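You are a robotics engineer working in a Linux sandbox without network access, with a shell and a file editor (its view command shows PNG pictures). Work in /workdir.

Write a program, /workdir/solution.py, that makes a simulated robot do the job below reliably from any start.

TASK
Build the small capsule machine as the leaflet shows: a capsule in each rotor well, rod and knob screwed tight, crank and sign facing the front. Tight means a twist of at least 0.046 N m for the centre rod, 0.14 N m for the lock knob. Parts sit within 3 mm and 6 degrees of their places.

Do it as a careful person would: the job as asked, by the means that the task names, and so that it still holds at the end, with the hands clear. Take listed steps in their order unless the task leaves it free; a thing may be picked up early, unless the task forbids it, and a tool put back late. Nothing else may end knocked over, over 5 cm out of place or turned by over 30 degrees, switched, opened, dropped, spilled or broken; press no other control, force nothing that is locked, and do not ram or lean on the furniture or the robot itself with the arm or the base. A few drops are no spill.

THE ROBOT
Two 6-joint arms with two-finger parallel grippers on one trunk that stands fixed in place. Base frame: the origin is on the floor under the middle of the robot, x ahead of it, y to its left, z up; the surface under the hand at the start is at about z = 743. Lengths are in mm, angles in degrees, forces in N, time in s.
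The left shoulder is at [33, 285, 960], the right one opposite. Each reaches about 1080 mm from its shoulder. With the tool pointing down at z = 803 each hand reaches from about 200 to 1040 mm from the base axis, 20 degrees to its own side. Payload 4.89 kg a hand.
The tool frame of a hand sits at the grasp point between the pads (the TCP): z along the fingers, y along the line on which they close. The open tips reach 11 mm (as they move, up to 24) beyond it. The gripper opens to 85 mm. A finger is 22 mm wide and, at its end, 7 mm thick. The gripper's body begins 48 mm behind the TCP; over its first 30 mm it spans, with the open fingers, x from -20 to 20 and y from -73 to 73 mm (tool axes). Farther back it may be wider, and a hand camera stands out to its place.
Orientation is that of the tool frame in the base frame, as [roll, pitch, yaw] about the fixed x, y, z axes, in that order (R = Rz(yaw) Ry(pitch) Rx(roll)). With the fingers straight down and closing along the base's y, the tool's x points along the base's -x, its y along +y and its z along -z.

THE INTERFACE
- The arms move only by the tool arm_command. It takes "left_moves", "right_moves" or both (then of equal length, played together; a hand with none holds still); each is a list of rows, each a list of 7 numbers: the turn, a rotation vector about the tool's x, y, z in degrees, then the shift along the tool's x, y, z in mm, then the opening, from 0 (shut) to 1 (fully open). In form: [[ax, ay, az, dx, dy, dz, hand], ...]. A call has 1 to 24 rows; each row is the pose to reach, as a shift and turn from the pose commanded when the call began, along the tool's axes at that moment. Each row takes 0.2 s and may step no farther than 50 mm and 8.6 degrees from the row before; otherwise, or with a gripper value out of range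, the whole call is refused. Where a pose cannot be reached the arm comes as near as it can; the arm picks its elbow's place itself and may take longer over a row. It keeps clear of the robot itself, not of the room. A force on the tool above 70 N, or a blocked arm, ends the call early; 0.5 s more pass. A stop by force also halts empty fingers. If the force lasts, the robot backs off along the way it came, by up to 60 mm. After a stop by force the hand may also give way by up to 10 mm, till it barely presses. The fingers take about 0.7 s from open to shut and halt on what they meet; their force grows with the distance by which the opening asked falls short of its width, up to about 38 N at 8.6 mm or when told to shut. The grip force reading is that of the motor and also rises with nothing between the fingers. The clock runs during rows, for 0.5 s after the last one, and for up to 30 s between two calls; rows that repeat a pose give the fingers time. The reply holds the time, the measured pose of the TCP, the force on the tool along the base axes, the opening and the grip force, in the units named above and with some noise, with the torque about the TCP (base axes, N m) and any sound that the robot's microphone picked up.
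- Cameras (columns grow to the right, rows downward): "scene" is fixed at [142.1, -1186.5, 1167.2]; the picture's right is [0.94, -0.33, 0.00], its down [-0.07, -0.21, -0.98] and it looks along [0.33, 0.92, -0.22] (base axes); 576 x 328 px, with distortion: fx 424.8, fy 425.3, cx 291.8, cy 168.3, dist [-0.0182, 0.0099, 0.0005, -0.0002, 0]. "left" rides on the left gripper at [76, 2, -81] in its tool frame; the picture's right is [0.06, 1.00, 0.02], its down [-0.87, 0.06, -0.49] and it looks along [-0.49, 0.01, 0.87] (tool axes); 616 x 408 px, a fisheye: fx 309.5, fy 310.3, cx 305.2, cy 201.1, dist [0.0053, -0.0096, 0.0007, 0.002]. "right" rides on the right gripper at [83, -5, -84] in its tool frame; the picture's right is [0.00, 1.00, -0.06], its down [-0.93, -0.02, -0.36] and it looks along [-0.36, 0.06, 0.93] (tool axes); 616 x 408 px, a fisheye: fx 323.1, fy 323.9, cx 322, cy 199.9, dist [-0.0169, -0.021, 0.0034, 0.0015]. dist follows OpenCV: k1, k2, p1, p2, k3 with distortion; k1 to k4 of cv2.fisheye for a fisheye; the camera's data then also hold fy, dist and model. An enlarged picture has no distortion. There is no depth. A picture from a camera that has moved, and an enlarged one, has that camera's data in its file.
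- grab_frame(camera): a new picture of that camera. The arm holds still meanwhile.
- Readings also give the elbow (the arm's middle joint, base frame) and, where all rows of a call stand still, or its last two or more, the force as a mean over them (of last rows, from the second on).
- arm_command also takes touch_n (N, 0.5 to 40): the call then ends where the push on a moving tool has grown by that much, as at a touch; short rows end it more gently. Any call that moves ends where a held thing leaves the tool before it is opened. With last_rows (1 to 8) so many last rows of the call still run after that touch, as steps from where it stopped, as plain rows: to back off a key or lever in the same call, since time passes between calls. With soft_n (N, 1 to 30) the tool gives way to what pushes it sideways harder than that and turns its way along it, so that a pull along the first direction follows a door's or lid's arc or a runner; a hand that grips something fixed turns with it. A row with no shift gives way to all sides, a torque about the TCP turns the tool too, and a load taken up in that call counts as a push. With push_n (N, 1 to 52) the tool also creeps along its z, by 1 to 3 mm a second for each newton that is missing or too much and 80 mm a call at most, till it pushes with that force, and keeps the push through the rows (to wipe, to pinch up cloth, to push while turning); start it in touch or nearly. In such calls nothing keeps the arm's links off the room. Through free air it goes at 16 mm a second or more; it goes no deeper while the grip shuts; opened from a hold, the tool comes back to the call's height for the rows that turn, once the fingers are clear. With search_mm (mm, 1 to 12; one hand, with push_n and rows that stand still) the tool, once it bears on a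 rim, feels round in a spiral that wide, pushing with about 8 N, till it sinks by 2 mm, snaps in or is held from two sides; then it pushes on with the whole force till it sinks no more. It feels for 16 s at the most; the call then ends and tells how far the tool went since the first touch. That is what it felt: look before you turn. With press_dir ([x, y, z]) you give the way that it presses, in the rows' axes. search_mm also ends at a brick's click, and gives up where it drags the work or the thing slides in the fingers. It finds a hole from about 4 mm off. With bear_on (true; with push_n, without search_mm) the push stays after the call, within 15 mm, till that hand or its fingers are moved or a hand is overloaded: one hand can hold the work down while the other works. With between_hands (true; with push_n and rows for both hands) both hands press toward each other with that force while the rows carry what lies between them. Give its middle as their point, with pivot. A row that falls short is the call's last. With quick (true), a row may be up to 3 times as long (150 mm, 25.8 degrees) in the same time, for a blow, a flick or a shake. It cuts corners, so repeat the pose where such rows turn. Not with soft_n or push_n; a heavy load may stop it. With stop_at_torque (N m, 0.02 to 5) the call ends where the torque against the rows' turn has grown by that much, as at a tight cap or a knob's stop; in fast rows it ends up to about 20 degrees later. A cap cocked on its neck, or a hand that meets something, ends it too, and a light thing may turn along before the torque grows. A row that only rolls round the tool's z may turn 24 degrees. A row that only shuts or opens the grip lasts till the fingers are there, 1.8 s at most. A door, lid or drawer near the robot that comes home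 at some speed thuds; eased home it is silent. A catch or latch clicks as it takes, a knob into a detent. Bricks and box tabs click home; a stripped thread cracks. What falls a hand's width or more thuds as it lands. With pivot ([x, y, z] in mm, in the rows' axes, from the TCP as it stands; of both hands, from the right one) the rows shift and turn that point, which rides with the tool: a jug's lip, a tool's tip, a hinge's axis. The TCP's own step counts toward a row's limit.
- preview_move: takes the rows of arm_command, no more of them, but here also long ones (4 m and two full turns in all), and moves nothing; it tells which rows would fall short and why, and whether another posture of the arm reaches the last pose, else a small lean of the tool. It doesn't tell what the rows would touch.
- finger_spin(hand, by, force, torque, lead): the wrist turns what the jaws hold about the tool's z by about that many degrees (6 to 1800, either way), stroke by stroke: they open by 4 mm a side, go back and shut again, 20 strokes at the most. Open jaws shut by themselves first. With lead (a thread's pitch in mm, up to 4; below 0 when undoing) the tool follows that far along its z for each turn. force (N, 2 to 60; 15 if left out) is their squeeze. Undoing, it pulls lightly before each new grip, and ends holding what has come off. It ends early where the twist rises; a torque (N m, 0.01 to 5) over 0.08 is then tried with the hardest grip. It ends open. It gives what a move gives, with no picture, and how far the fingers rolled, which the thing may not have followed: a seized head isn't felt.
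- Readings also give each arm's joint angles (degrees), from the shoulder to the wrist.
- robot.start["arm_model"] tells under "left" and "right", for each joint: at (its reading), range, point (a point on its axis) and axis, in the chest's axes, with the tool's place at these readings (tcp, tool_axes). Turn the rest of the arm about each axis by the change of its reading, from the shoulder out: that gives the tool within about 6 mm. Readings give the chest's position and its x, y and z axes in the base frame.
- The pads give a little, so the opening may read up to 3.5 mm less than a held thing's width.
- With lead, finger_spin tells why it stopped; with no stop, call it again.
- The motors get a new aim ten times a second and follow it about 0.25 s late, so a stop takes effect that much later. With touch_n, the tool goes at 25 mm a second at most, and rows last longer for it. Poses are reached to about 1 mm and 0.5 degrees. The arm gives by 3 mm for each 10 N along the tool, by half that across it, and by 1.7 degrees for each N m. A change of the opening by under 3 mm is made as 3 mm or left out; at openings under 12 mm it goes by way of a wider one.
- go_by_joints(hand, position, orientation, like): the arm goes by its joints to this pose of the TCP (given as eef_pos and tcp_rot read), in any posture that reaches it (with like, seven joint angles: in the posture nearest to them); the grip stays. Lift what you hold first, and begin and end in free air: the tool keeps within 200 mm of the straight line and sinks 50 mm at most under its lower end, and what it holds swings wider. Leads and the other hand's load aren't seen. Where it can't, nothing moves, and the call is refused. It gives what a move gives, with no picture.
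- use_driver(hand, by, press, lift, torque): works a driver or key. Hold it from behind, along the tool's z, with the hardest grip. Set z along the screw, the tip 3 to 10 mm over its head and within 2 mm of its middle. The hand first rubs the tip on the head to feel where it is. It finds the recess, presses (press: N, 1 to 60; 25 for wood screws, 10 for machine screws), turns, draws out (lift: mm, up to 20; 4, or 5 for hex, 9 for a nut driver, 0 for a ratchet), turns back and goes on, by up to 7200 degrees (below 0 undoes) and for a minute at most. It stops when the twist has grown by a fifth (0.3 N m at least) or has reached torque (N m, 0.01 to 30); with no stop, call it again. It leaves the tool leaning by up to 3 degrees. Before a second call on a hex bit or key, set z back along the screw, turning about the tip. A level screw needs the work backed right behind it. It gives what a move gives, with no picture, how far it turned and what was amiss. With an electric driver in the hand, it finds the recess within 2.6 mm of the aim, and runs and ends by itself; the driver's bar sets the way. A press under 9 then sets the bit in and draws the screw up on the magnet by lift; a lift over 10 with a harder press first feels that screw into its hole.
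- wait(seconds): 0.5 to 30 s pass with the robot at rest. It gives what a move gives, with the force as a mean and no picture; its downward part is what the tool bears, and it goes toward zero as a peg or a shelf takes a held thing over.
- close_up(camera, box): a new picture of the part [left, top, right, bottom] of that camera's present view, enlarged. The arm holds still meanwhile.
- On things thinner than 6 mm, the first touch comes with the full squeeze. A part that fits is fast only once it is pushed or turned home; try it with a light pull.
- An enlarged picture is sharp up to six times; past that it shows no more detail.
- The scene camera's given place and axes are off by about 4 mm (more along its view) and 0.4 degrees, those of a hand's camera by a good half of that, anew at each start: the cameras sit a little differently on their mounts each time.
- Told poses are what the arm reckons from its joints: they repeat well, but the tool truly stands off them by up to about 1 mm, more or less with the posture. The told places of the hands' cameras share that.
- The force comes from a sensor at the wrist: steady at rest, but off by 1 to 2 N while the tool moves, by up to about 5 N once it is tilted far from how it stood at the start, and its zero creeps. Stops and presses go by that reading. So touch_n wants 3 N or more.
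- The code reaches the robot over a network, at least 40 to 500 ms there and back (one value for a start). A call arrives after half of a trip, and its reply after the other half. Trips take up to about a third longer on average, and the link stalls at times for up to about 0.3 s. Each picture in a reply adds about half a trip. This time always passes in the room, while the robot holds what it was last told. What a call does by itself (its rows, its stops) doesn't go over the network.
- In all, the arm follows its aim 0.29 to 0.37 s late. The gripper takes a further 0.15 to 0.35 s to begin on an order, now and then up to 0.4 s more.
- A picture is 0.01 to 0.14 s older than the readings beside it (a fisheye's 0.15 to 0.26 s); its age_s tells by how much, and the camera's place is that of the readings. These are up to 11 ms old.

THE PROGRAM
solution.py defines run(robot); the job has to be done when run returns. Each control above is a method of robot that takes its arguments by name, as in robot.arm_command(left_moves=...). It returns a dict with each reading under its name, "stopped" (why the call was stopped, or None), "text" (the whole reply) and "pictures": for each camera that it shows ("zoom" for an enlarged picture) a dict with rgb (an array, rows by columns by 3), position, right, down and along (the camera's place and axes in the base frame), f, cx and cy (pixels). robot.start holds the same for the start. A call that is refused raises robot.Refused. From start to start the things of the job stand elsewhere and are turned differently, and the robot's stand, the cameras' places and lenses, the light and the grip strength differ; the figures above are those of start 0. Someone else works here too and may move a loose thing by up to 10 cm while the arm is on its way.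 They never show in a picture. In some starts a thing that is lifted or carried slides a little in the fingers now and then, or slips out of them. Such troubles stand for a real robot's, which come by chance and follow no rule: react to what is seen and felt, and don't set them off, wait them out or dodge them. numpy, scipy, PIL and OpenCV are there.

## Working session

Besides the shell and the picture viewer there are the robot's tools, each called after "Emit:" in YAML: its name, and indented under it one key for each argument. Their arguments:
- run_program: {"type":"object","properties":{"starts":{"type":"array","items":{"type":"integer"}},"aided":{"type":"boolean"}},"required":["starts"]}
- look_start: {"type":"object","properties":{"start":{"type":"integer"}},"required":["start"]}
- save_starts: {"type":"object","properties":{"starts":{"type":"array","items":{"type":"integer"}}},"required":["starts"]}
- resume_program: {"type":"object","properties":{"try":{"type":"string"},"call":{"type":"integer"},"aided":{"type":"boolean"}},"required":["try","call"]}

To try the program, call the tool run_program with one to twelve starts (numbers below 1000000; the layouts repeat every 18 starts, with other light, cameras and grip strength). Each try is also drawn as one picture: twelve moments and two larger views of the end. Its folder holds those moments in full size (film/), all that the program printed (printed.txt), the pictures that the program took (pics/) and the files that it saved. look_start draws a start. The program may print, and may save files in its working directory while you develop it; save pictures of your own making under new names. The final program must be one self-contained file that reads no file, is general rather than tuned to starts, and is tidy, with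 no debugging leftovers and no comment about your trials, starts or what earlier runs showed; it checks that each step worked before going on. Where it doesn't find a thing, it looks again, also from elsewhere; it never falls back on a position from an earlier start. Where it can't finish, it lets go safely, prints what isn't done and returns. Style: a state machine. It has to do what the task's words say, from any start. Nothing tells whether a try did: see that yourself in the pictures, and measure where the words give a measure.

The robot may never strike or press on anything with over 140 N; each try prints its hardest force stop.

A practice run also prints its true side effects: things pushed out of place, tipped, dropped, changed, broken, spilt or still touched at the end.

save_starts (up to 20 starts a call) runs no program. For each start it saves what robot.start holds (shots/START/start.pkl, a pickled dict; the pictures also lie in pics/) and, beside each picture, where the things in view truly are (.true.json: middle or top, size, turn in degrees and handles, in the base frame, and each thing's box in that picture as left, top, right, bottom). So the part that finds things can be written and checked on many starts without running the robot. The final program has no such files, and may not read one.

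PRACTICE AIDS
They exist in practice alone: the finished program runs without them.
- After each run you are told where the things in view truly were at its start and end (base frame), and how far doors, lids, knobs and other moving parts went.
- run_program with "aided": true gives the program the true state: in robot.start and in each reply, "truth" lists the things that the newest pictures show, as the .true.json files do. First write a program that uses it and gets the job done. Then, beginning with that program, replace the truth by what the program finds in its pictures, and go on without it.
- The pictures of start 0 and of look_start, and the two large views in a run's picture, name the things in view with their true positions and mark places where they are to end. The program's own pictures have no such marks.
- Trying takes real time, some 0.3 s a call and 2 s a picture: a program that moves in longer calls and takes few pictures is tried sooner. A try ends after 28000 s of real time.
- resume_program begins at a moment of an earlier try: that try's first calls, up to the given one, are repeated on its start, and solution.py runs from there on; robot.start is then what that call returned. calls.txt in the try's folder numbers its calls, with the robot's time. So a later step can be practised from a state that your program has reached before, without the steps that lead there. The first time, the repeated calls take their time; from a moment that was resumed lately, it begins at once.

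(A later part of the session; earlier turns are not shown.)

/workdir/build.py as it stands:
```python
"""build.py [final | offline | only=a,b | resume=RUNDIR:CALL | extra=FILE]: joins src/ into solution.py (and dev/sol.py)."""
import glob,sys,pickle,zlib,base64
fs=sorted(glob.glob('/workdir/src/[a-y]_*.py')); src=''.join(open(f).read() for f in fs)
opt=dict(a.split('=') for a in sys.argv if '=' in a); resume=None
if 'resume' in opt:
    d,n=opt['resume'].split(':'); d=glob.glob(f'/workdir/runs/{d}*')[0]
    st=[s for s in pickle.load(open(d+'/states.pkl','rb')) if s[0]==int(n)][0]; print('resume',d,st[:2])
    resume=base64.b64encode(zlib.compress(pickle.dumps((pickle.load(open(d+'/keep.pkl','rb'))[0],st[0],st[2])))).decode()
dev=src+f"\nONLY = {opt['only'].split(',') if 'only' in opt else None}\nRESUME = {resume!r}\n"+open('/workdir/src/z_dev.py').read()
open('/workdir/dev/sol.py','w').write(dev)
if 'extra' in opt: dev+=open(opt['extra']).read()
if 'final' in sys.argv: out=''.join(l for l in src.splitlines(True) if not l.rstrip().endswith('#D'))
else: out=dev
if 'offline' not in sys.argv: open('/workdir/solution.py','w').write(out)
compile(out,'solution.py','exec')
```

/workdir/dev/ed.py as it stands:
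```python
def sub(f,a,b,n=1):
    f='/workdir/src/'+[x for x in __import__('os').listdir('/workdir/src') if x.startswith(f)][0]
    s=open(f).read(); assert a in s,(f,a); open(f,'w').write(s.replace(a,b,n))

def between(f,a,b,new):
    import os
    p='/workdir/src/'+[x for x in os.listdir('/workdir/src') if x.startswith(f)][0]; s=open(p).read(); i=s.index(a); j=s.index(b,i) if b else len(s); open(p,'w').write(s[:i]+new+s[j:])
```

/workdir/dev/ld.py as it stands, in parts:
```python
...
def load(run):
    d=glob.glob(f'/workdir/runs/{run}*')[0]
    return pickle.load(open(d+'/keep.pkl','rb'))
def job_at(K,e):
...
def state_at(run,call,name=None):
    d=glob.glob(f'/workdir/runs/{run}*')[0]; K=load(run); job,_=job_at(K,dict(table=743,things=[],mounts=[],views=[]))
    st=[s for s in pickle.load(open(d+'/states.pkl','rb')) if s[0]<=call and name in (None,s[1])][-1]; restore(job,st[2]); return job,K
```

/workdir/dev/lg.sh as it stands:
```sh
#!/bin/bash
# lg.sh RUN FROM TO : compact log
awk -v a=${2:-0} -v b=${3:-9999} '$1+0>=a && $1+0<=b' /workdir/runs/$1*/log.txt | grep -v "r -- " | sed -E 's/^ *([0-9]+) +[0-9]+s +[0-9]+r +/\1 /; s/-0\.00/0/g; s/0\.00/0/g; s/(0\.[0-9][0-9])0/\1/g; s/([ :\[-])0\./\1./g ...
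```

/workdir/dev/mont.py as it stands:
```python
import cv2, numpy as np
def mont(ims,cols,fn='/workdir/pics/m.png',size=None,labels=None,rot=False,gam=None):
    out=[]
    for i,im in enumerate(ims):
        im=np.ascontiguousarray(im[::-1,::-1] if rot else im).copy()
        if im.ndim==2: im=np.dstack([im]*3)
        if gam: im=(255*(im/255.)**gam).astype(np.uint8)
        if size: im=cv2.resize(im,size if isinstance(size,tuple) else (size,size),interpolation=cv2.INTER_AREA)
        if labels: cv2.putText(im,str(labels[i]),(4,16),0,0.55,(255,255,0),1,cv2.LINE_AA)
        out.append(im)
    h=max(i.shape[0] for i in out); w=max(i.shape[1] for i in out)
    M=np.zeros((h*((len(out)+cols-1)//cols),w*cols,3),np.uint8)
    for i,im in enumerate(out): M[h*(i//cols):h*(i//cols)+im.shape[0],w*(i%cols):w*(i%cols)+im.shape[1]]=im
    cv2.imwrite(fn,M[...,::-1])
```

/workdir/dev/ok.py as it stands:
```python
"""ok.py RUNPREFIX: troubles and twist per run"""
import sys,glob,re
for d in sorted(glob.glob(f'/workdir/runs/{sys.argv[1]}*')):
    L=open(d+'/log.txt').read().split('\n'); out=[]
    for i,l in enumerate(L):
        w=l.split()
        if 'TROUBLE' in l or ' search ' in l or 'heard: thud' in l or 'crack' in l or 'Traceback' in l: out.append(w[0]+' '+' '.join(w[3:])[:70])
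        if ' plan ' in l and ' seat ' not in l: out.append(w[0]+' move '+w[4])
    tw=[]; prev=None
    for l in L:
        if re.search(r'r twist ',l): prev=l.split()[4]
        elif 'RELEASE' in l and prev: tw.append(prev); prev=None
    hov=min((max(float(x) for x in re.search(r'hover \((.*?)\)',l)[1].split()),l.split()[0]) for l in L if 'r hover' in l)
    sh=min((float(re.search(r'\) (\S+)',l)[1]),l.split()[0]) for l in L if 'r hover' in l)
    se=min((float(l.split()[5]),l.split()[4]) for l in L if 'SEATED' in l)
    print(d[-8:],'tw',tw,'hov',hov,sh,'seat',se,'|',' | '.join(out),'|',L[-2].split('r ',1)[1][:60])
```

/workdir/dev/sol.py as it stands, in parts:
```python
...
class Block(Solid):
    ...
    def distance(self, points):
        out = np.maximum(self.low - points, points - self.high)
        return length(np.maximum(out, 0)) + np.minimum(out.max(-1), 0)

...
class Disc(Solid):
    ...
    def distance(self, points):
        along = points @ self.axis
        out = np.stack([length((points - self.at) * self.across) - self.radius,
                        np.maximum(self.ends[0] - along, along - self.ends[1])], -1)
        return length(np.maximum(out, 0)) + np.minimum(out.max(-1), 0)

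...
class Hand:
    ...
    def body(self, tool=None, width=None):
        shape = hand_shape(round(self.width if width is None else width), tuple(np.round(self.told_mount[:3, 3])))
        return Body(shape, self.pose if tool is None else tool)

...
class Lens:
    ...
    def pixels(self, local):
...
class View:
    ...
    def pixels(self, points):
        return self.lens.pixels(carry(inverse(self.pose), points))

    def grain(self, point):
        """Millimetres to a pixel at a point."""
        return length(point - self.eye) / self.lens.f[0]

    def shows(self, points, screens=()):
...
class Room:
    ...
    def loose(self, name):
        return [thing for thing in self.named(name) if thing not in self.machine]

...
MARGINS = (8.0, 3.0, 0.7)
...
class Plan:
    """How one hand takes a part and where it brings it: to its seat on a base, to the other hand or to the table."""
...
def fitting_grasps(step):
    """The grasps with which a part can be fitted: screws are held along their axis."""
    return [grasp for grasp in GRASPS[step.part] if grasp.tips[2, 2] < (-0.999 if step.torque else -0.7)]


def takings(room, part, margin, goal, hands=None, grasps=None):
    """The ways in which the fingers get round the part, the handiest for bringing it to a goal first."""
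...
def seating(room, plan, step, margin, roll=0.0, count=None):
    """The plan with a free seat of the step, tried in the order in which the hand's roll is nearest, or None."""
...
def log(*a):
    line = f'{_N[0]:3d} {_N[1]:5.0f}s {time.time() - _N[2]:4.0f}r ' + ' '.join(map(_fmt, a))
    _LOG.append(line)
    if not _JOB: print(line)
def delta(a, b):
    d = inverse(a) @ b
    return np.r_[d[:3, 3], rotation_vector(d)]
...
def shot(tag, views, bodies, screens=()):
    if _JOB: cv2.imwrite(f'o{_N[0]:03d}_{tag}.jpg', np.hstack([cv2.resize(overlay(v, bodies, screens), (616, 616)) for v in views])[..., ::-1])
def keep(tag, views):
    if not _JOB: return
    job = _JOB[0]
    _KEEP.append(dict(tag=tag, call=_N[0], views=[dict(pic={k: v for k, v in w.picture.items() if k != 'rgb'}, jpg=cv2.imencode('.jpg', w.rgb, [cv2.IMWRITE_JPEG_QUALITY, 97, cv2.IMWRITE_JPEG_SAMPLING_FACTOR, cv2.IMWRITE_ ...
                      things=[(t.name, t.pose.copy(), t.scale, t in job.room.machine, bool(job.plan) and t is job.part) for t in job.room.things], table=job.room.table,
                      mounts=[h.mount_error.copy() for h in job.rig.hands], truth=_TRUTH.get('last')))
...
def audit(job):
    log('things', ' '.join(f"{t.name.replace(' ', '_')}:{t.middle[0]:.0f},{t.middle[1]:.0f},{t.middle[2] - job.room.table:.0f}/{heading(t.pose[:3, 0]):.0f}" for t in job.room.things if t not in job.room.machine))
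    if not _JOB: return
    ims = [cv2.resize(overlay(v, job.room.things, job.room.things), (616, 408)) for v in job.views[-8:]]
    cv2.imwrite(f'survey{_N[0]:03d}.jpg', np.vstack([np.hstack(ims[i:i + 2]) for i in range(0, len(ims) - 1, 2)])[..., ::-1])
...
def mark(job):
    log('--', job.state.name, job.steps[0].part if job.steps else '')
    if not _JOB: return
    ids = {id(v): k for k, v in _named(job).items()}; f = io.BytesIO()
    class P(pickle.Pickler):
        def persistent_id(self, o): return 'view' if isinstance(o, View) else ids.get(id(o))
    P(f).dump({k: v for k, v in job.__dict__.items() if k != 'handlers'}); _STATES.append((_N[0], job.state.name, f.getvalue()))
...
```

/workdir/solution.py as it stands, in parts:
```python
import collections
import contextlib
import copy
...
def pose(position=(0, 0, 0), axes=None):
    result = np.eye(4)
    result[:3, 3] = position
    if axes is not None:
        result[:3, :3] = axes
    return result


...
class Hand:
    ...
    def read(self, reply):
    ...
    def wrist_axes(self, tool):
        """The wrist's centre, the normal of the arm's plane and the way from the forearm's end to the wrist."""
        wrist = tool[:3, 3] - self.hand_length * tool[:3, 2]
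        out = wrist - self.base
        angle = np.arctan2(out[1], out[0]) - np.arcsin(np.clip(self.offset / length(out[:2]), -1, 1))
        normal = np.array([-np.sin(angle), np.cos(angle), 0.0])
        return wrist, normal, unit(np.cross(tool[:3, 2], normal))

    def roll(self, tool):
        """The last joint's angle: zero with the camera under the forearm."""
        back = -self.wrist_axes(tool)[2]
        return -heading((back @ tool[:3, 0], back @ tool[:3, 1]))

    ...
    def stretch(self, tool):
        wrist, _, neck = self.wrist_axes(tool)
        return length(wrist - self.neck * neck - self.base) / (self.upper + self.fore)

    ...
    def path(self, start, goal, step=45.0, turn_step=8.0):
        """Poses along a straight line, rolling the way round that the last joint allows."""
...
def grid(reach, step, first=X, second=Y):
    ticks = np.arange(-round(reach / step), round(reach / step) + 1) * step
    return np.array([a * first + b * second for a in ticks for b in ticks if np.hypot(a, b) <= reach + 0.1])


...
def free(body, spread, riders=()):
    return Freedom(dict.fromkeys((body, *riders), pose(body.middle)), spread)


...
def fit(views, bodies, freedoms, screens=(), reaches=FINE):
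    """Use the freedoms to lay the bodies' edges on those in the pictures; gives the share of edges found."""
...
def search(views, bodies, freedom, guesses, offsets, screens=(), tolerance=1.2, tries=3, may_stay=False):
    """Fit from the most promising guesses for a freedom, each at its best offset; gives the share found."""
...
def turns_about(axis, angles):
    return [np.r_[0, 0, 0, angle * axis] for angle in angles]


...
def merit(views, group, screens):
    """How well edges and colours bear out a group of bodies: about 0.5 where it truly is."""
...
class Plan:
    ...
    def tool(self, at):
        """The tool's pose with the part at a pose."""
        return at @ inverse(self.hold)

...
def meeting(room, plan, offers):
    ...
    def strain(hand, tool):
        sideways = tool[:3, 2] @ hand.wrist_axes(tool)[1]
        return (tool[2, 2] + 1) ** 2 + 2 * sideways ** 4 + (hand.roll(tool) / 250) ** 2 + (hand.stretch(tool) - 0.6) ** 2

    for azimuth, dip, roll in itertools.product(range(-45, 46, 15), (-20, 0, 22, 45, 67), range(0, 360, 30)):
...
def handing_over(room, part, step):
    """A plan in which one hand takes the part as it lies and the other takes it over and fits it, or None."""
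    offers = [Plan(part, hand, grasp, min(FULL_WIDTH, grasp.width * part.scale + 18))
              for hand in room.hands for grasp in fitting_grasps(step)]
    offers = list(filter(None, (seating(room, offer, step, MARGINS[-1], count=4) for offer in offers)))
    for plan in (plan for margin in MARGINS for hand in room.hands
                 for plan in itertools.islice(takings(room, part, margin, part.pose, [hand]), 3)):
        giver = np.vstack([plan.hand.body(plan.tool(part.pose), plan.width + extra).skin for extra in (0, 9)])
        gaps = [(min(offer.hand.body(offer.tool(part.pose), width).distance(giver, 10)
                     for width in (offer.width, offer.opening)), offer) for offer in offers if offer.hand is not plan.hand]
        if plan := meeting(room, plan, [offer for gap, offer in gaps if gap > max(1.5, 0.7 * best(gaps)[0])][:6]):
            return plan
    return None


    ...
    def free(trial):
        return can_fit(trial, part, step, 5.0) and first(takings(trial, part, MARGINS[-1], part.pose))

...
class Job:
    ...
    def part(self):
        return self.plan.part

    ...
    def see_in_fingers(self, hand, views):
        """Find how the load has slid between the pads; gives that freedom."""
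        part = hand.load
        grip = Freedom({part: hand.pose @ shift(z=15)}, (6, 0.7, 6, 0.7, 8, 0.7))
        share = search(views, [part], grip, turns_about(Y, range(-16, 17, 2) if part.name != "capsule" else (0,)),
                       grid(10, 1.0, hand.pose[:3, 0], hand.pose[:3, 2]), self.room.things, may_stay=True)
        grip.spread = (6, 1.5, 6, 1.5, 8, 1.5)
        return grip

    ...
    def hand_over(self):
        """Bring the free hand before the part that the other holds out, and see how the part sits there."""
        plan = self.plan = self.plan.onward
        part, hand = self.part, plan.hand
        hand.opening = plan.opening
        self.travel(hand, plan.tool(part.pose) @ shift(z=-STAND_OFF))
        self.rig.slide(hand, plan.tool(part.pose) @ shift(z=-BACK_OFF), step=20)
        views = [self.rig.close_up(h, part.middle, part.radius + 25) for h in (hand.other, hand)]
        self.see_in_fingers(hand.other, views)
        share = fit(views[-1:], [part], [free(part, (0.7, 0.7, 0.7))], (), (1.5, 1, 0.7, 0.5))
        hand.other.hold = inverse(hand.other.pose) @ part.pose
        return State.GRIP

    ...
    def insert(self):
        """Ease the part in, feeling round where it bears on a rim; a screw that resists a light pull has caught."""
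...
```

```bash
cd /workdir && cat > /tmp/e5.py <<'EOF'
import sys; sys.path.insert(0,'/workdir/dev')
from ed import *
sub('a','import collections\n','''"""Builds the capsule machine: plate, scoop, rotor, rod, four capsules, guard, hopper, cover, knob and sign.

The hand cameras survey the table, and shape models of the parts are laid on the pictures. For each part one hand
takes it and fits it by sight and touch while the other watches from the side; then the part is checked on its seat.
Job is the state machine that runs these steps, and looks again where one of them did not work.
"""
import collections
''')
sub('f','''        sideways = tool[:3, 2] @ hand.wrist_axes(tool)[1]
        return (tool[2, 2] + 1) ** 2 + 2 * sideways ** 4 + (hand.roll(tool) / 250) ** 2 + (hand.stretch(tool) - 0.6) ** 2
''','''        raised, sideways = tool[2, 2] + 1, tool[:3, 2] @ hand.wrist_axes(tool)[1]
        return raised ** 2 + 2 * sideways ** 4 + (hand.roll(tool) / 250) ** 2 + (hand.stretch(tool) - 0.6) ** 2
''')
sub('f','''                     for width in (offer.width, offer.opening)), offer) for offer in offers if offer.hand is not plan.hand]
''','''                     for width in (offer.width, offer.opening)), offer)
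                for offer in offers if offer.hand is not plan.hand]
''')
sub('g','''        share = search(views, [part], grip, turns_about(Y, range(-16, 17, 2) if part.name != "capsule" else (0,)),
                       grid(10, 1.0, hand.pose[:3, 0], hand.pose[:3, 2]), self.room.things, may_stay=True)
        log('in hand', share, merit(''','''        search(views, [part], grip, turns_about(Y, range(-16, 17, 2) if part.name != "capsule" else (0,)),
               grid(10, 1.0, hand.pose[:3, 0], hand.pose[:3, 2]), self.room.things, may_stay=True)
        log('in hand', merit(''')
sub('g','''        share = fit(views[-1:], [part], [free(part, (0.7, 0.7, 0.7))], (), (1.5, 1, 0.7, 0.5))
        log('offered', share, delta''','''        fit(views[-1:], [part], [free(part, (0.7, 0.7, 0.7))], (), (1.5, 1, 0.7, 0.5))
        log('offered', delta''')
EOF
python3 /tmp/e5.py; cat > dev/lint.py <<'EOF'
"""unused names in solution.py"""
import ast,collections
src=open('/workdir/solution.py').read(); t=ast.parse(src)
loads=collections.Counter()
for n in ast.walk(t):
    if isinstance(n,ast.Name) and isinstance(n.ctx,ast.Load): loads[n.id]+=1
    if isinstance(n,ast.Attribute) and isinstance(n.ctx,ast.Load): loads[n.attr]+=1
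for n in ast.walk(t):
    if isinstance(n,(ast.FunctionDef,ast.ClassDef)) and not loads[n.name] and not n.name.startswith('__'): print('unused def',n.name,n.lineno)
    if isinstance(n,ast.Attribute) and isinstance(n.ctx,ast.Store) and not loads[n.attr]: print('unused attr',n.attr,n.lineno)
    if isinstance(n,ast.alias) and not loads[n.asname or n.name]: print('unused import',n.name)
    if isinstance(n,ast.FunctionDef):
        used={m.id for m in ast.walk(n) if isinstance(m,ast.Name) and isinstance(m.ctx,ast.Load)}
        for m in ast.walk(n):
            if isinstance(m,ast.Name) and isinstance(m.ctx,ast.Store) and m.id not in used and m.id!='_': print('unused local',n.name,m.id,m.lineno)
        for a in n.args.args:
            if a.arg not in used and a.arg!='self': print('unused arg',n.name,a.arg,n.lineno)
for n in t.body:
    if isinstance(n,ast.Assign):
        for m in ast.walk(n.targets[0]):
            if isinstance(m,ast.Name) and not loads[m.id]: print('unused const',m.id)
for i,l in enumerate(src.split('\n')):
    if len(l)>120: print('long',i+1)
for w in ('log(','keep(','shot(','mark(','audit(','delta(','open(','#D'):
    if w in src.replace('np.log(',''): print('leftover',w)
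EOF
python3 build.py final; python3 dev/lint.py; python3 build.py; cp -r src /tmp/src_v023
```

```text
unused import field
unused arg outline eye 129
```

Emit:
run_program:
  starts: [126,127,128,129,130,131]

```text
start 126: the program ran to its end; ended at 1164 s after 371 calls; force stops 0; side effects: none; picture: runs/023_start126/film.png
truly, at the start (base frame, mm): machine housing middle [626.0, -64.0, 796.0], turned -172.0 degrees; prize scoop middle [486.0, 14.0, 754.0], turned -174.0 degrees; coin plate middle [581.0, -159.0, 752.0], turned -23.0 degrees; capsule rotor middle [488.0, 135.0, 757.0], turned 47.0 degrees; mini capsule middle [701.0, 225.0, 764.0], turned -170.0 degrees; mini capsule middle [701.0, 190.0, 764.0], turned 7.0 degrees; mini capsule middle [700.0, 155.0, 764.0], turned 157.0 degrees; mini capsule middle [700.0, 119.0, 764.0], turned -67.0 degrees; rotor guard middle [490.0, 325.0, 753.0], turned 116.0 degrees; capsule hopper middle [740.0, -195.0, 783.0], turned -71.0 degrees; hopper cover middle [633.0, -345.0, 754.0], turned 165.0 degrees; header sign middle [431.0, -257.0, 770.0], turned 61.0 degrees; centre rod middle [700.0, 84.0, 791.0], turned -56.0 degrees; lock knob middle [515.0, 243.0, 753.0], turned 104.0 degrees; capsule holder middle [701.0, 160.0, 751.0], turned -91.0 degrees; slotted holder middle [450.0, -223.0, 751.0], turned -119.0 degrees
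truly, at the end (base frame, mm): machine housing middle [623.0, -68.0, 796.0], turned -177.0 degrees; prize scoop middle [621.0, -32.0, 759.0], turned -177.0 degrees; coin plate middle [620.0, -7.0, 801.0], turned -177.0 degrees; capsule rotor middle [623.0, -71.0, 836.0], turned 3.0 degrees; mini capsule middle [625.0, -99.0, 835.0], turned 173.0 degrees; mini capsule middle [622.0, -42.0, 835.0], turned -15.0 degrees; mini capsule middle [652.0, -69.0, 835.0], turned -159.0 degrees; mini capsule middle [595.0, -72.0, 835.0], turned -63.0 degrees; rotor guard middle [624.0, -71.0, 859.0], turned 75.0 degrees; capsule hopper middle [623.0, -71.0, 861.0], turned -86.0 degrees; hopper cover middle [623.0, -71.0, 905.0], turned -176.0 degrees; header sign middle [626.0, -109.0, 927.0], turned -176.0 degrees; centre rod middle [623.0, -71.0, 882.0], turned -63.0 degrees; lock knob middle [623.0, -71.0, 925.0], turned 4.0 degrees; slotted holder middle [450.0, -223.0, 751.0], turned -120.0 degrees
The machine is built.

start 127: the program ran to its end; ended at 1115 s after 360 calls; force stops 0; side effects: none; picture: runs/023_start127/film.png
truly, at the start (base frame, mm): machine housing middle [560.0, 70.0, 795.0], turned 131.0 degrees; prize scoop middle [467.0, -95.0, 751.0], turned -166.0 degrees; coin plate middle [763.0, -238.0, 748.0], turned 141.0 degrees; capsule rotor middle [415.0, 230.0, 754.0], turned -99.0 degrees; mini capsule middle [647.0, 405.0, 753.0], turned 62.0 degrees; mini capsule middle [578.0, 321.0, 761.0], turned 93.0 degrees; mini capsule middle [579.0, 284.0, 761.0], turned -137.0 degrees; mini capsule middle [579.0, 246.0, 761.0], turned 174.0 degrees; rotor guard middle [706.0, 184.0, 749.0], turned 43.0 degrees; capsule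 hopper middle [781.0, 3.0, 781.0], turned -176.0 degrees; hopper cover middle [837.0, -128.0, 750.0], turned 105.0 degrees; header sign middle [597.0, -250.0, 768.0], turned 101.0 degrees; centre rod middle [580.0, 209.0, 789.0], turned 73.0 degrees; lock knob middle [507.0, 458.0, 750.0], turned -77.0 degrees; slotted holder middle [589.0, -209.0, 747.0], turned -79.0 degrees; leaflet middle [840.0, 416.0, 880.0], turned -71.0 degrees
truly, at the end (base frame, mm): machine housing middle [581.0, 37.0, 795.0], turned -145.0 degrees; prize scoop middle [559.0, 68.0, 756.0], turned -145.0 degrees; coin plate middle [545.0, 90.0, 800.0], turned -145.0 degrees; capsule rotor middle [584.0, 34.0, 838.0], turned -145.0 degrees; mini capsule middle [558.0, 17.0, 837.0], turned 76.0 degrees; mini capsule middle [565.0, 59.0, 837.0], turned 92.0 degrees; mini capsule middle [601.0, 10.0, 837.0], turned -141.0 degrees; mini capsule middle [608.0, 52.0, 837.0], turned -161.0 degrees; rotor guard middle [583.0, 34.0, 862.0], turned 39.0 degrees; capsule hopper middle [583.0, 34.0, 865.0], turned -145.0 degrees; hopper cover middle [583.0, 34.0, 911.0], turned -145.0 degrees; header sign middle [607.0, 1.0, 935.0], turned -145.0 degrees; centre rod middle [583.0, 34.0, 887.0], turned 32.0 degrees; lock knob middle [583.0, 34.0, 932.0], turned 61.0 degrees; capsule holder middle [579.0, 290.0, 747.0], turned -89.0 degrees; slotted holder middle [589.0, -209.0, 747.0], turned -79.0 degrees
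GRIP: the fingers missed the housing
The machine is built.

start 128: the program ran to its end; ended at 1339 s after 438 calls; force stops 0; side effects: none; picture: runs/023_start128/film.png
truly, at the start (base frame, mm): machine housing middle [699.0, -70.0, 786.0], turned 119.0 degrees; prize scoop middle [529.0, 369.0, 744.0], turned -126.0 degrees; coin plate middle [531.0, -20.0, 741.0], turned 39.0 degrees; capsule rotor middle [543.0, 107.0, 747.0], turned -34.0 degrees; mini capsule middle [748.0, 295.0, 746.0], turned -61.0 degrees; mini capsule middle [829.0, 196.0, 754.0], turned -64.0 degrees; mini capsule middle [814.0, 163.0, 754.0], turned 123.0 degrees; mini capsule middle [800.0, 130.0, 754.0], turned 75.0 degrees; rotor guard middle [439.0, -125.0, 742.0], turned 125.0 degrees; capsule hopper middle [636.0, -219.0, 773.0], turned 147.0 degrees; hopper cover middle [488.0, -438.0, 743.0], turned 28.0 degrees; header sign middle [401.0, -297.0, 760.0], turned 82.0 degrees; centre rod middle [786.0, 97.0, 781.0], turned -158.0 degrees; lock knob middle [652.0, 343.0, 743.0], turned 131.0 degrees; slotted holder middle [406.0, -258.0, 740.0], turned -98.0 degrees; capsule holder middle [817.0, 168.0, 740.0], turned -113.0 degrees
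truly, at the end (base frame, mm): machine housing middle [675.0, -46.0, 786.0], turned -10.0 degrees; prize scoop middle [669.0, -81.0, 749.0], turned -10.0 degrees; coin plate middle [664.0, -107.0, 791.0], turned -10.0 degrees; capsule rotor middle [676.0, -42.0, 827.0], turned 80.0 degrees; mini capsule middle [671.0, -71.0, 826.0], turned 36.0 degrees; mini capsule middle [647.0, -38.0, 826.0], turned 108.0 degrees; mini capsule middle [705.0, -47.0, 826.0], turned -88.0 degrees; mini capsule middle [680.0, -13.0, 826.0], turned -177.0 degrees; rotor guard middle [676.0, -42.0, 851.0], turned -51.0 degrees; capsule hopper middle [676.0, -42.0, 853.0], turned -10.0 degrees; hopper cover middle [676.0, -41.0, 898.0], turned -10.0 degrees; header sign middle [683.0, -3.0, 921.0], turned -10.0 degrees; lock knob middle [675.0, -42.0, 918.0], turned 109.0 degrees; slotted holder middle [406.0, -258.0, 740.0], turned -98.0 degrees
GRIP: the fingers missed the rotor
CHECK: the machine is not where it was
The machine is built.

start 129: the program ran to its end; ended at 494 s after 156 calls; force stops 0; side effects: none; picture: runs/023_start129/film.png
truly, at the start (base frame, mm): machine housing middle [606.0, -125.0, 788.0], turned 120.0 degrees; prize scoop middle [352.0, -79.0, 745.0], turned 119.0 degrees; coin plate middle [441.0, -229.0, 742.0], turned 151.0 degrees; capsule rotor middle [434.0, 59.0, 748.0], turned -96.0 degrees; mini capsule middle [616.0, 172.0, 755.0], turned 130.0 degrees; mini capsule middle [607.0, 137.0, 755.0], turned 78.0 degrees; mini capsule middle [597.0, 102.0, 755.0], turned 100.0 degrees; mini capsule middle [587.0, 67.0, 755.0], turned -22.0 degrees; rotor guard middle [480.0, -71.0, 743.0], turned -171.0 degrees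; capsule hopper middle [585.0, -308.0, 774.0], turned -140.0 degrees; hopper cover middle [511.0, -488.0, 744.0], turned -36.0 degrees; header sign middle [337.0, -526.0, 761.0], turned 75.0 degrees; centre rod middle [578.0, 31.0, 782.0], turned 104.0 degrees; lock knob middle [508.0, 234.0, 743.0], turned -74.0 degrees; leaflet middle [810.0, 172.0, 871.0], turned -91.0 degrees; capsule holder middle [598.0, 108.0, 741.0], turned -105.0 degrees
truly, at the end (base frame, mm): machine housing middle [621.0, -120.0, 788.0], turned 60.0 degrees; prize scoop middle [352.0, -79.0, 745.0], turned 119.0 degrees; coin plate middle [487.0, -104.0, 746.0], turned -173.0 degrees; capsule rotor middle [434.0, 59.0, 748.0], turned -96.0 degrees; mini capsule middle [616.0, 172.0, 755.0], turned 130.0 degrees; mini capsule middle [607.0, 137.0, 755.0], turned 78.0 degrees; mini capsule middle [597.0, 102.0, 755.0], turned 100.0 degrees; mini capsule middle [587.0, 67.0, 755.0], turned -22.0 degrees; rotor guard middle [480.0, -68.0, 743.0], turned -171.0 degrees; capsule hopper middle [585.0, -308.0, 774.0], turned -140.0 degrees; hopper cover middle [511.0, -488.0, 744.0], turned -36.0 degrees; header sign middle [337.0, -526.0, 761.0], turned 75.0 degrees; centre rod middle [578.0, 31.0, 782.0], turned 104.0 degrees; lock knob middle [508.0, 234.0, 743.0], turned -74.0 degrees; slotted holder middle [348.0, -487.0, 741.0], turned -105.0 degrees; capsule holder middle [598.0, 108.0, 741.0], turned -105.0 degrees
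CARRY: the plate slipped out of the fingers
PLAN: no hand can bring the plate to its seat
PLAN: no hand can bring the plate to its seat
PLAN: no hand can bring the plate to its seat
PLAN: no hand can bring the plate to its seat
PLAN: no hand can bring the plate to its seat
PLAN: no hand can bring the plate to its seat
Not done: plate, scoop, rotor, rod, capsule, capsule, capsule, capsule, guard, hopper, cover, knob, sign

start 130: the program ran to its end; ended at 1260 s after 381 calls; force stops 0; side effects: none; picture: runs/023_start130/film.png
truly, at the start (base frame, mm): machine housing middle [701.0, -184.0, 799.0], turned -41.0 degrees; prize scoop middle [569.0, 272.0, 757.0], turned -128.0 degrees; coin plate middle [510.0, -210.0, 755.0], turned 27.0 degrees; capsule rotor middle [499.0, 46.0, 760.0], turned -101.0 degrees; mini capsule middle [675.0, 96.0, 767.0], turned 110.0 degrees; mini capsule middle [678.0, 60.0, 767.0], turned -62.0 degrees; mini capsule middle [681.0, 25.0, 767.0], turned -28.0 degrees; mini capsule middle [684.0, -11.0, 767.0], turned -73.0 degrees; rotor guard middle [624.0, -321.0, 756.0], turned 135.0 degrees; capsule hopper middle [492.0, -91.0, 786.0], turned -87.0 degrees; hopper cover middle [717.0, -435.0, 756.0], turned -48.0 degrees; header sign middle [459.0, -449.0, 773.0], turned 86.0 degrees; centre rod middle [687.0, -46.0, 794.0], turned -86.0 degrees; lock knob middle [580.0, 117.0, 756.0], turned -97.0 degrees; slotted holder middle [462.0, -410.0, 754.0], turned -94.0 degrees; capsule holder middle [680.0, 30.0, 754.0], turned -85.0 degrees
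truly, at the end (base frame, mm): machine housing middle [762.0, -196.0, 799.0], turned -40.0 degrees; prize scoop middle [739.0, -224.0, 762.0], turned 140.0 degrees; coin plate middle [722.0, -242.0, 804.0], turned -40.0 degrees; capsule rotor middle [764.0, -193.0, 840.0], turned -130.0 degrees; mini capsule middle [782.0, -172.0, 839.0], turned 86.0 degrees; mini capsule middle [745.0, -216.0, 839.0], turned -82.0 degrees; mini capsule middle [786.0, -213.0, 839.0], turned -99.0 degrees; mini capsule middle [742.0, -175.0, 839.0], turned -121.0 degrees; rotor guard middle [764.0, -193.0, 863.0], turned 144.0 degrees; capsule hopper middle [765.0, -193.0, 865.0], turned -130.0 degrees; hopper cover middle [764.0, -193.0, 910.0], turned -40.0 degrees; header sign middle [791.0, -163.0, 932.0], turned -40.0 degrees; lock knob middle [764.0, -193.0, 930.0], turned -84.0 degrees; slotted holder middle [462.0, -410.0, 754.0], turned -94.0 degrees
The machine is built.

start 131: the program ran to its end; ended at 1239 s after 368 calls; force stops 0; side effects: none; picture: runs/023_start131/film.png
truly, at the start (base frame, mm): machine housing middle [686.0, -163.0, 797.0], turned -68.0 degrees; prize scoop middle [708.0, 127.0, 753.0], turned 102.0 degrees; coin plate middle [788.0, -515.0, 751.0], turned -24.0 degrees; capsule rotor middle [477.0, -600.0, 756.0], turned -69.0 degrees; mini capsule middle [825.0, 125.0, 764.0], turned -140.0 degrees; mini capsule middle [812.0, 90.0, 764.0], turned 112.0 degrees; mini capsule middle [798.0, 55.0, 764.0], turned -144.0 degrees; mini capsule middle [784.0, 21.0, 764.0], turned -144.0 degrees; rotor guard middle [501.0, -144.0, 752.0], turned -162.0 degrees; capsule hopper middle [622.0, -342.0, 783.0],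 turned -170.0 degrees; hopper cover middle [511.0, 2.0, 753.0], turned -80.0 degrees; header sign middle [459.0, -358.0, 770.0], turned 127.0 degrees; centre rod middle [770.0, -14.0, 792.0], turned -39.0 degrees; lock knob middle [749.0, 230.0, 752.0], turned -90.0 degrees; capsule holder middle [800.0, 61.0, 750.0], turned -112.0 degrees; slotted holder middle [435.0, -325.0, 750.0], turned -53.0 degrees
truly, at the end (base frame, mm): machine housing middle [659.0, -147.0, 797.0], turned 171.0 degrees; prize scoop middle [666.0, -110.0, 758.0], turned -9.0 degrees; coin plate middle [670.0, -83.0, 802.0], turned 171.0 degrees; capsule rotor middle [659.0, -151.0, 840.0], turned -9.0 degrees; mini capsule middle [653.0, -181.0, 839.0], turned 158.0 degrees; mini capsule middle [664.0, -120.0, 839.0], turned 114.0 degrees; mini capsule middle [689.0, -155.0, 839.0], turned -173.0 degrees; mini capsule middle [628.0, -145.0, 839.0], turned -168.0 degrees; rotor guard middle [659.0, -151.0, 865.0], turned -164.0 degrees; capsule hopper middle [659.0, -151.0, 867.0], turned 171.0 degrees; hopper cover middle [659.0, -151.0, 914.0], turned 171.0 degrees; header sign middle [653.0, -191.0, 937.0], turned 171.0 degrees; centre rod middle [659.0, -151.0, 889.0], turned -29.0 degrees; lock knob middle [659.0, -151.0, 935.0], turned -169.0 degrees; slotted holder middle [435.0, -324.0, 750.0], turned -53.0 degrees
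GRIP: the plate slipped out of the fingers
The machine is built.
```

```bash
cd /workdir && python3 dev/ok.py 023_start12[678] 2>&1 | cut -c1-600; python3 dev/ok.py 023_start13 | cut -c1-500; dev/lg.sh 023_start129 30 100 220 | grep -v -E "find (cover|rotor|scoop|guard|caps|sign|knob|hopper|rod)"; ls runs/023_start129/*.jpg
```

```text
start126 tw ['0.230', '0.320'] hov (0.186, '166') (0.688, '103') seat (0.612, 'plate') | 237 search 5.4 [1.44 0.18 5.37 -0.39 -0.42 -0.73] [-4.90 -1.90 10.00] | 246 search -0.232 [-0.14 -0.55 -0.23 0.11 0.12 0.56] [0.20 0.20 0.70] | 268 search -0.395 [-0.01 -0.74 -0.40 0.50 -4.21 0.00] [-4.30 -4.40 9.00] | end; left to do: () cpu 99.8
start127 tw ['0.170', '0.300'] hov (0.42, '265') (0.659, '339') seat (0.692, 'knob') | 36 move housing | 45 TROUBLE the fingers missed the housing | 61 move housing | end; left to do: () cpu 147.7
start128 tw ['0.260', '0.260', '0.410'] hov (0.411, '142') (0.681, '142') seat (0.609, 'plate') | 36 move housing | 103 TROUBLE the fingers missed the rotor | 276 search -0.164 [-0.33 1.96 -0.16 -0.25 0.02 -1.02] [-2.10 0.10 7.40] | 360 TROUBLE the machine is not where it was | 422 search 0.208 [-0.70 -0.15 0.21 0.08 0.20 -0.38] [-0.50 0.40 0.60] | end; left to do: () cpu 169.4
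start130 tw ['0.140', '0.310'] hov (0.426, '116') (0.729, '283') seat (0.502, 'sign') | 36 move housing | 65 search -3.3 [3.40 -0.50 -3.34 0.65 -1.92 -0.29] [0.10 -0.10 1.60] | end; left to do: () cpu 100.5
start131 tw ['0.430', '0.290'] hov (0.402, '148') (0.725, '148') seat (0.553, 'knob') | 36 move housing | 56 TROUBLE the plate slipped out of the fingers | 110 search -9.4 [0.35 -9.37 -1.63 0.42 0.18 -0.11] [-0.60 1.80 -0.50] | end; left to do: () cpu 158.6
36 locks (0.866 .794 .871 .848 .877 .839 .803 .94)
36 calib .857 .967 [603.15 -127.34 732.16] ([.49 -1.12 1.26 .12 .11 .01] [-1.67 -1.51 -3.20 -.11 -.21 .09]) 119.8
36 find plate ((0.58 53 1) (0.30 90 0) (0.23 53 0) (0.21 -90 0))
36 things leaflet:779,178,150/-91 cover:511,-489,11/-36 rotor:433,58,16/-93 scoop:352,-79,12/119 guard:480,-73,11/52 capsule_holder:598,106,9/-105 sign_holder:348,-488,7/-106 capsule:616,171,22/-105 capsule:606,136,22/-1
36 awkward 9
36 better 0 [616.83 -118.15] 59.8
36 plan housing left [616.83 -118.15] 00 31.5 [0 0 0]
39 hover (0.46) .83 [.23 .20 .19 0 0 .02]
42 grip 13.6 13.5 [.47 .08 0] [-.90 -.40 .30]
45 > arm_command (stopped in row 10 (left hand): touch)
47 awkward 0
47 plan plate right seat 3.5 72.1 [0 0 21.34]
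52 hover (0.667 .236 .22 .27 .584 .201 .183 .186) .972 [-.05 -.28 .96 0 -.79 -.60]
55 grip 53.6 54.1 [-.24 -.18 .46] [-1.30 -.20 1.20]
57 > arm_command (heard: thud stopped in row 8 (right hand): the held thing left the tool; the commanded pose is now the measured one)
57 TROUBLE the plate slipped out of the fingers
74 housing .551 ([617.36 -118.32 732.84] 59.6 .967)
74 find plate ((0.36 -90 2) (0.26 53 0) (0.24 53 0) (0.24 53 -1))
74 things leaflet:779,178,150/-91 cover:511,-488,10/-36 rotor:433,58,16/-4 scoop:352,-78,12/119 guard:479,-69,11/-115 capsule_holder:598,107,8/75 sign_holder:348,-488,8/-105 capsule:616,171,22/73 capsule:597,101,22/75 ca
74 awkward 2
74 awkward 2
74 TROUBLE no hand can bring the plate to its seat
90 housing .603 ([617.31 -119.34 733.42] 59.7 .967)
90 find plate ((0.40 -90 3) (0.37 53 0) (0.37 53 0) (0.32 90 -1))
90 things leaflet:779,178,150/-91 cover:511,-489,11/-36 rotor:434,58,16/-98 scoop:352,-80,14/-61 guard:480,-69,11/99 capsule_holder:599,107,8/75 sign_holder:348,-488,7/-106 capsule:616,171,22/87 capsule:608,135,22/81 cap
90 awkward 2
90 awkward 2
90 TROUBLE no hand can bring the plate to its seat
runs/023_start129/o039_hover_housing.jpg
runs/023_start129/o052_hover_plate.jpg
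runs/023_start129/survey036.jpg
runs/023_start129/survey074.jpg
runs/023_start129/survey090.jpg
runs/023_start129/survey106.jpg
runs/023_start129/survey122.jpg
runs/023_start129/survey138.jpg
runs/023_start129/survey154.jpg
```

```bash
cd /workdir/dev && cat > crop.py <<'EOF'
"""crop.py RUN CALL x y z [half]: crops of the survey views round a point -> pics/m.png"""
from ld import *
import sys
K=load(sys.argv[1]); p=np.array(list(map(float,sys.argv[3:6]))); half=int(sys.argv[6]) if len(sys.argv)>6 else 55
ims=[]
for e in K[1:]:
    if e['tag']=='survey' and str(e['call']) in sys.argv[2].split(','):
        job,views=job_at(K,e)
        for v in sorted(views,key=lambda v:v.grain(p)):
            if v.shows(p[None])[0]:
                u=v.pixels(p); ims.append(cv2.resize(cv2.getRectSubPix(v.rgb,(2*half,2*half),tuple(map(float,u))),(330,330),interpolation=cv2.INTER_CUBIC)[::-1,::-1,::-1])
ims=ims[:8]; ims+=[ims[0]*0]*(-len(ims)%4)
cv2.imwrite('/workdir/pics/m.png',np.vstack([np.hstack(ims[i:i+4]) for i in range(0,len(ims),4)]))
EOF
python3 crop.py 023_start129 74,90 487 -104 746
```

```text
(no output)
```

View /workdir/pics/m.png

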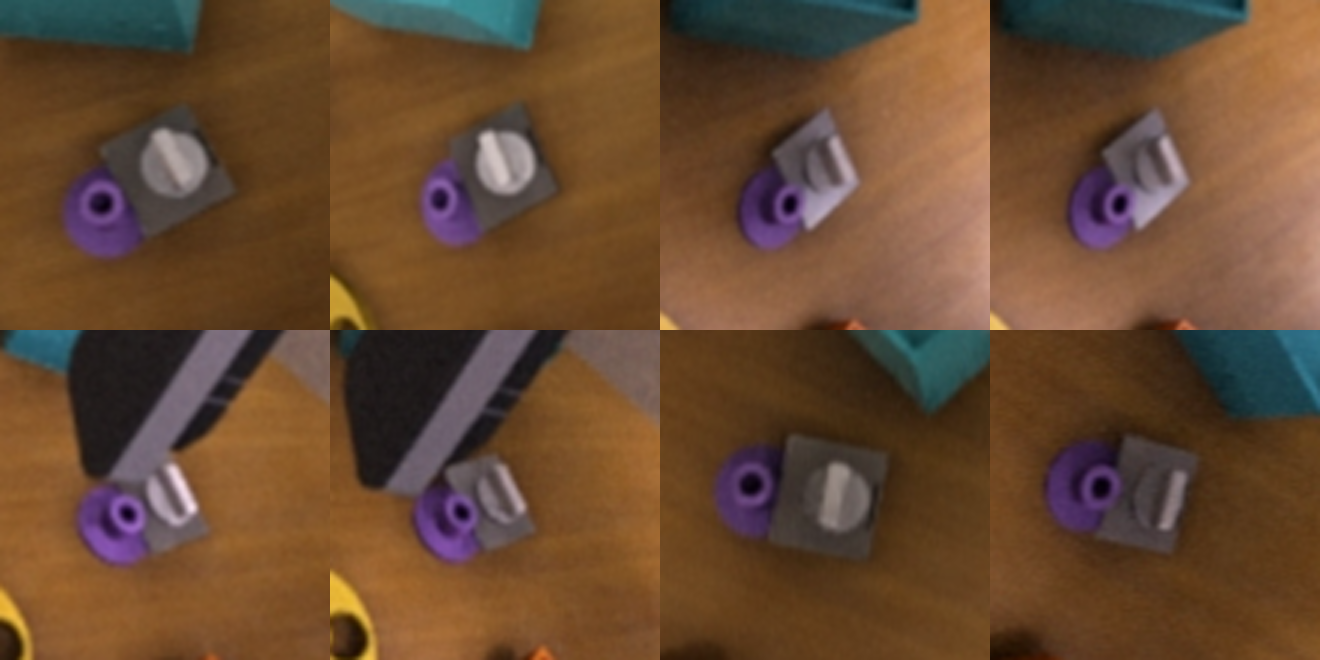

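```bash
cd /workdir/dev && cat > t24.py <<'EOF'
from ld import *
import sys,time
job,K=state_at('023_start129',74,'PLAN'); room=job.room; step=job.steps[0]; part=room.loose('plate')[0]
print(part.pose, part.tilt)
for m in MARGINS: print(m,[(p.hand.name,p.grasp.width,round(p.opening)) for p in takings(room,part,m,part.pose)])
offers=[Plan(part,hand,g,min(85,g.width*part.scale+18)) for hand in room.hands for g in fitting_grasps(step)]
print(len(offers)); offers=list(filter(None,(seating(room,o,step,0.7,count=4) for o in offers))); print([(o.hand.name,o.grasp.width,o.grasp.tips[:3,2].round(2),o.grasp.tips[:3,0].round(2)) for o in offers])
for hand in room.hands:
  for plan in itertools.islice(takings(room,part,0.7,part.pose,[hand]),3):
    giver=np.vstack([plan.hand.body(plan.tool(part.pose),plan.width+e).skin for e in (0,9)])
    print(hand.name,[round(min(o.hand.body(o.tool(part.pose),w).distance(giver,10) for w in (o.width,o.opening)),1) for o in offers if o.hand is not hand])
EOF
python3 t24.py
```

```text
[[ -0.99  -0.     0.16 482.33]
 [ -0.16   0.    -0.99 -80.33]
 [  0.    -1.    -0.   734.27]
 [  0.     0.     0.     1.  ]] -90.00000003042585
8.0 []
3.0 []
0.7 []
16
[('left', 8, array([ 0.,  0., -1.]), array([-1.,  0.,  0.])), ('left', 8, array([ 0.,  0., -1.]), array([1., 0., 0.])), ('left', 56, array([ 0.,  0., -1.]), array([0., 1., 0.])), ('left', 56, array([ 0.  , -0.26, -0.97]), array([ 0.  ,  0.97, -0.26])), ('left', 56, array([ 0.  , -0.5 , -0.87]), array([ 0.  ,  0.87, -0.5 ])), ('right', 8, array([ 0.,  0., -1.]), array([-1.,  0.,  0.])), ('right', 8, array([ 0.,  0., -1.]), array([1., 0., 0.])), ('right', 56, array([ 0.,  0., -1.]), array([0., 1., 0.])), ('right', 56, array([ 0.,  0., -1.]), array([ 0., -1.,  0.])), ('right', 56, array([ 0.  , -0.26, -0.97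]), array([ 0.  ,  0.97, -0.26])), ('right', 56, array([ 0.  , -0.26, -0.97]), array([ 0.  , -0.97,  0.26])), ('right', 56, array([ 0.  , -0.5 , -0.87]), array([ 0.  ,  0.87, -0.5 ])), ('right', 56, array([ 0.  , -0.5 , -0.87]), array([ 0.  , -0.87,  0.5 ]))]
```

```bash
cd /workdir/dev && cat t20.py && cat x_drop.py | head -40
```

```text
from data import *
from mont import mont
import sys
K=load(sys.argv[1]); ims=[];lab=[]
for e in K[1:]:
    if e['call']<int(sys.argv[2]) or e['tag'] in('survey',): continue
    job,views=job_at(K,e); s=job.room.named('scoop')[0]
    v=max(views,key=lambda v:len(v.edges(s,job.room.things)))
    if len(v.edges(s,job.room.things))>10: ims.append(crop(v,s,half=75/v.grain(s.middle),size=220)); lab.append(f"{e['call']} {e['tag']}")
print(len(ims)); mont(ims[:42],7,size=220,labels=lab)
KEYS = {0: [528, 189, 1099, 607, -206, 1030], 1: [580, 428, 1083, 543, -141, 1073], 2: [570, 255, 1044, 583, -197, 1041], 3: [550, 108, 1019, 638, -343, 1015], 4: [566, 193, 1115, 612, -294, 1068], 5: [558, 50, 1084, 550, -474, 1041], 6: [601, 388, 1020, 642, -264, 1079], 7: [524, 200, 1064, 593, -214, 1110], 8: [541, 148, 1025, 594, -263, 1032], 9: [584, 192, 1054, 520, -208, 1041], 10: [640, 369, 1118, 631, -268, 1110], 11: [553, 93, 1061, 532, -382, 1083], 12: [558, 329, 1063, 614, -136, 1088], 13: [583, 423, 1101, 551, -102, 1041], 14: [678, 339, 1086, 534, -170, 1100], 15: [615, 286, 1075, 636, -246, 1073], 16: [606, 143, 1032, 674, -402, 1064], 17: [681, 416, 1029, 602, -237, 1092]}
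SCEN = {0: dict(plate=3, scoop=1), 9: dict(rotor=1, capsule=1), 8: dict(rotor=0, rod=2, guard=2), 16: dict(hopper=1, cover=1, sign=2), 7: dict(rod=1, knob=2), 12: dict(rotor=0, capsule=1)}
_run = run; _bring = Job.bring; _align = Job.align; _approach = Job.approach
def run(robot):
    global ONLY
    here = np.r_[robot.start['left_eef_pos'], robot.start['right_eef_pos']]
    s = min(SCEN, key=lambda k: length(here - KEYS[k])); drops = SCEN[s]; ONLY = list(drops); rng = np.random.default_rng(s); done = collections.Counter()
    log('scenario', s)
    def bring(self):
        plan, hand = self.plan, self.plan.hand; key = len(self.steps)
        if self.part.name == 'knob' and done['flip'] == 1 and plan.base:
            done['flip'] = 2; self.taken_from = self.room.places(resting(self.part, 0, self.room.table), 1)[0]; raise Trouble('test: flipped')
        if plan.base and done[key] < drops.get(self.part.name, 0):
            done[key] += 1
            way = self.clear_way(hand, plan.stations()[0] @ inverse(hand.hold))
            poses = [p for a, b in zip([hand.aim] + way, way) for p in hand.path(a, b, 20)]
            k = int(rng.integers(4, max(5, min(len(poses) - 2, 16)))); part = hand.load; hand.load = None
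            self.rig.follow(hand, poses[:k - 3]); hand.opening = hand.width + 9; self.rig.follow(hand, poses[k - 3:k])
            log('DROP', part.name, carry(hand.pose @ hand.hold, part.shape.middle) - self.room.table * Z)
            raise Trouble('test: dropped')
        return _bring(self)
    def approach(self):
        r = _approach(self)
        if self.part.name == 'knob' and not done['flip']:
            done['flip'] = 1; self.part.pose = about(self.part.world((0, 0, 9.25)), turn(X, 180)) @ self.part.pose
            p = self.plan = handing_over(self.room, self.part, self.step); self.post_watcher(); p.hand.opening = p.opening; self.travel(p.hand, p.tool(p.part.pose) @ shift(z=-BACK_OFF))
        return r
    def align(self):
        return State.END if self.part.name == 'knob' else _align(self)
    Job.bring = bring; Job.align = align; Job.approach = approach
    if 'scoop' not in drops: Job.inspect = lambda self: State.END
    _audit = audit
    def audit2(job):
        _audit(job); log('truth', [(t['name'][-6:], t['centre'], t['tilt'], t['yaw']) for t in _TRUTH['all'].values() if job.steps and NAMES[t['name']] == job.step.part]); _TRUTH['all'].clear()
    globals()['audit'] = audit2; _TRUTH['all'] = {}; _frame = Rig.frame
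    def frame(self, hand):
        v = _frame(self, hand); _TRUTH['all'].update({(t['name'], *t['centre']): t for t in _TRUTH.get('last') or () if t['name'] in NAMES}); return v
    Rig.frame = frame
    _run(robot)
```

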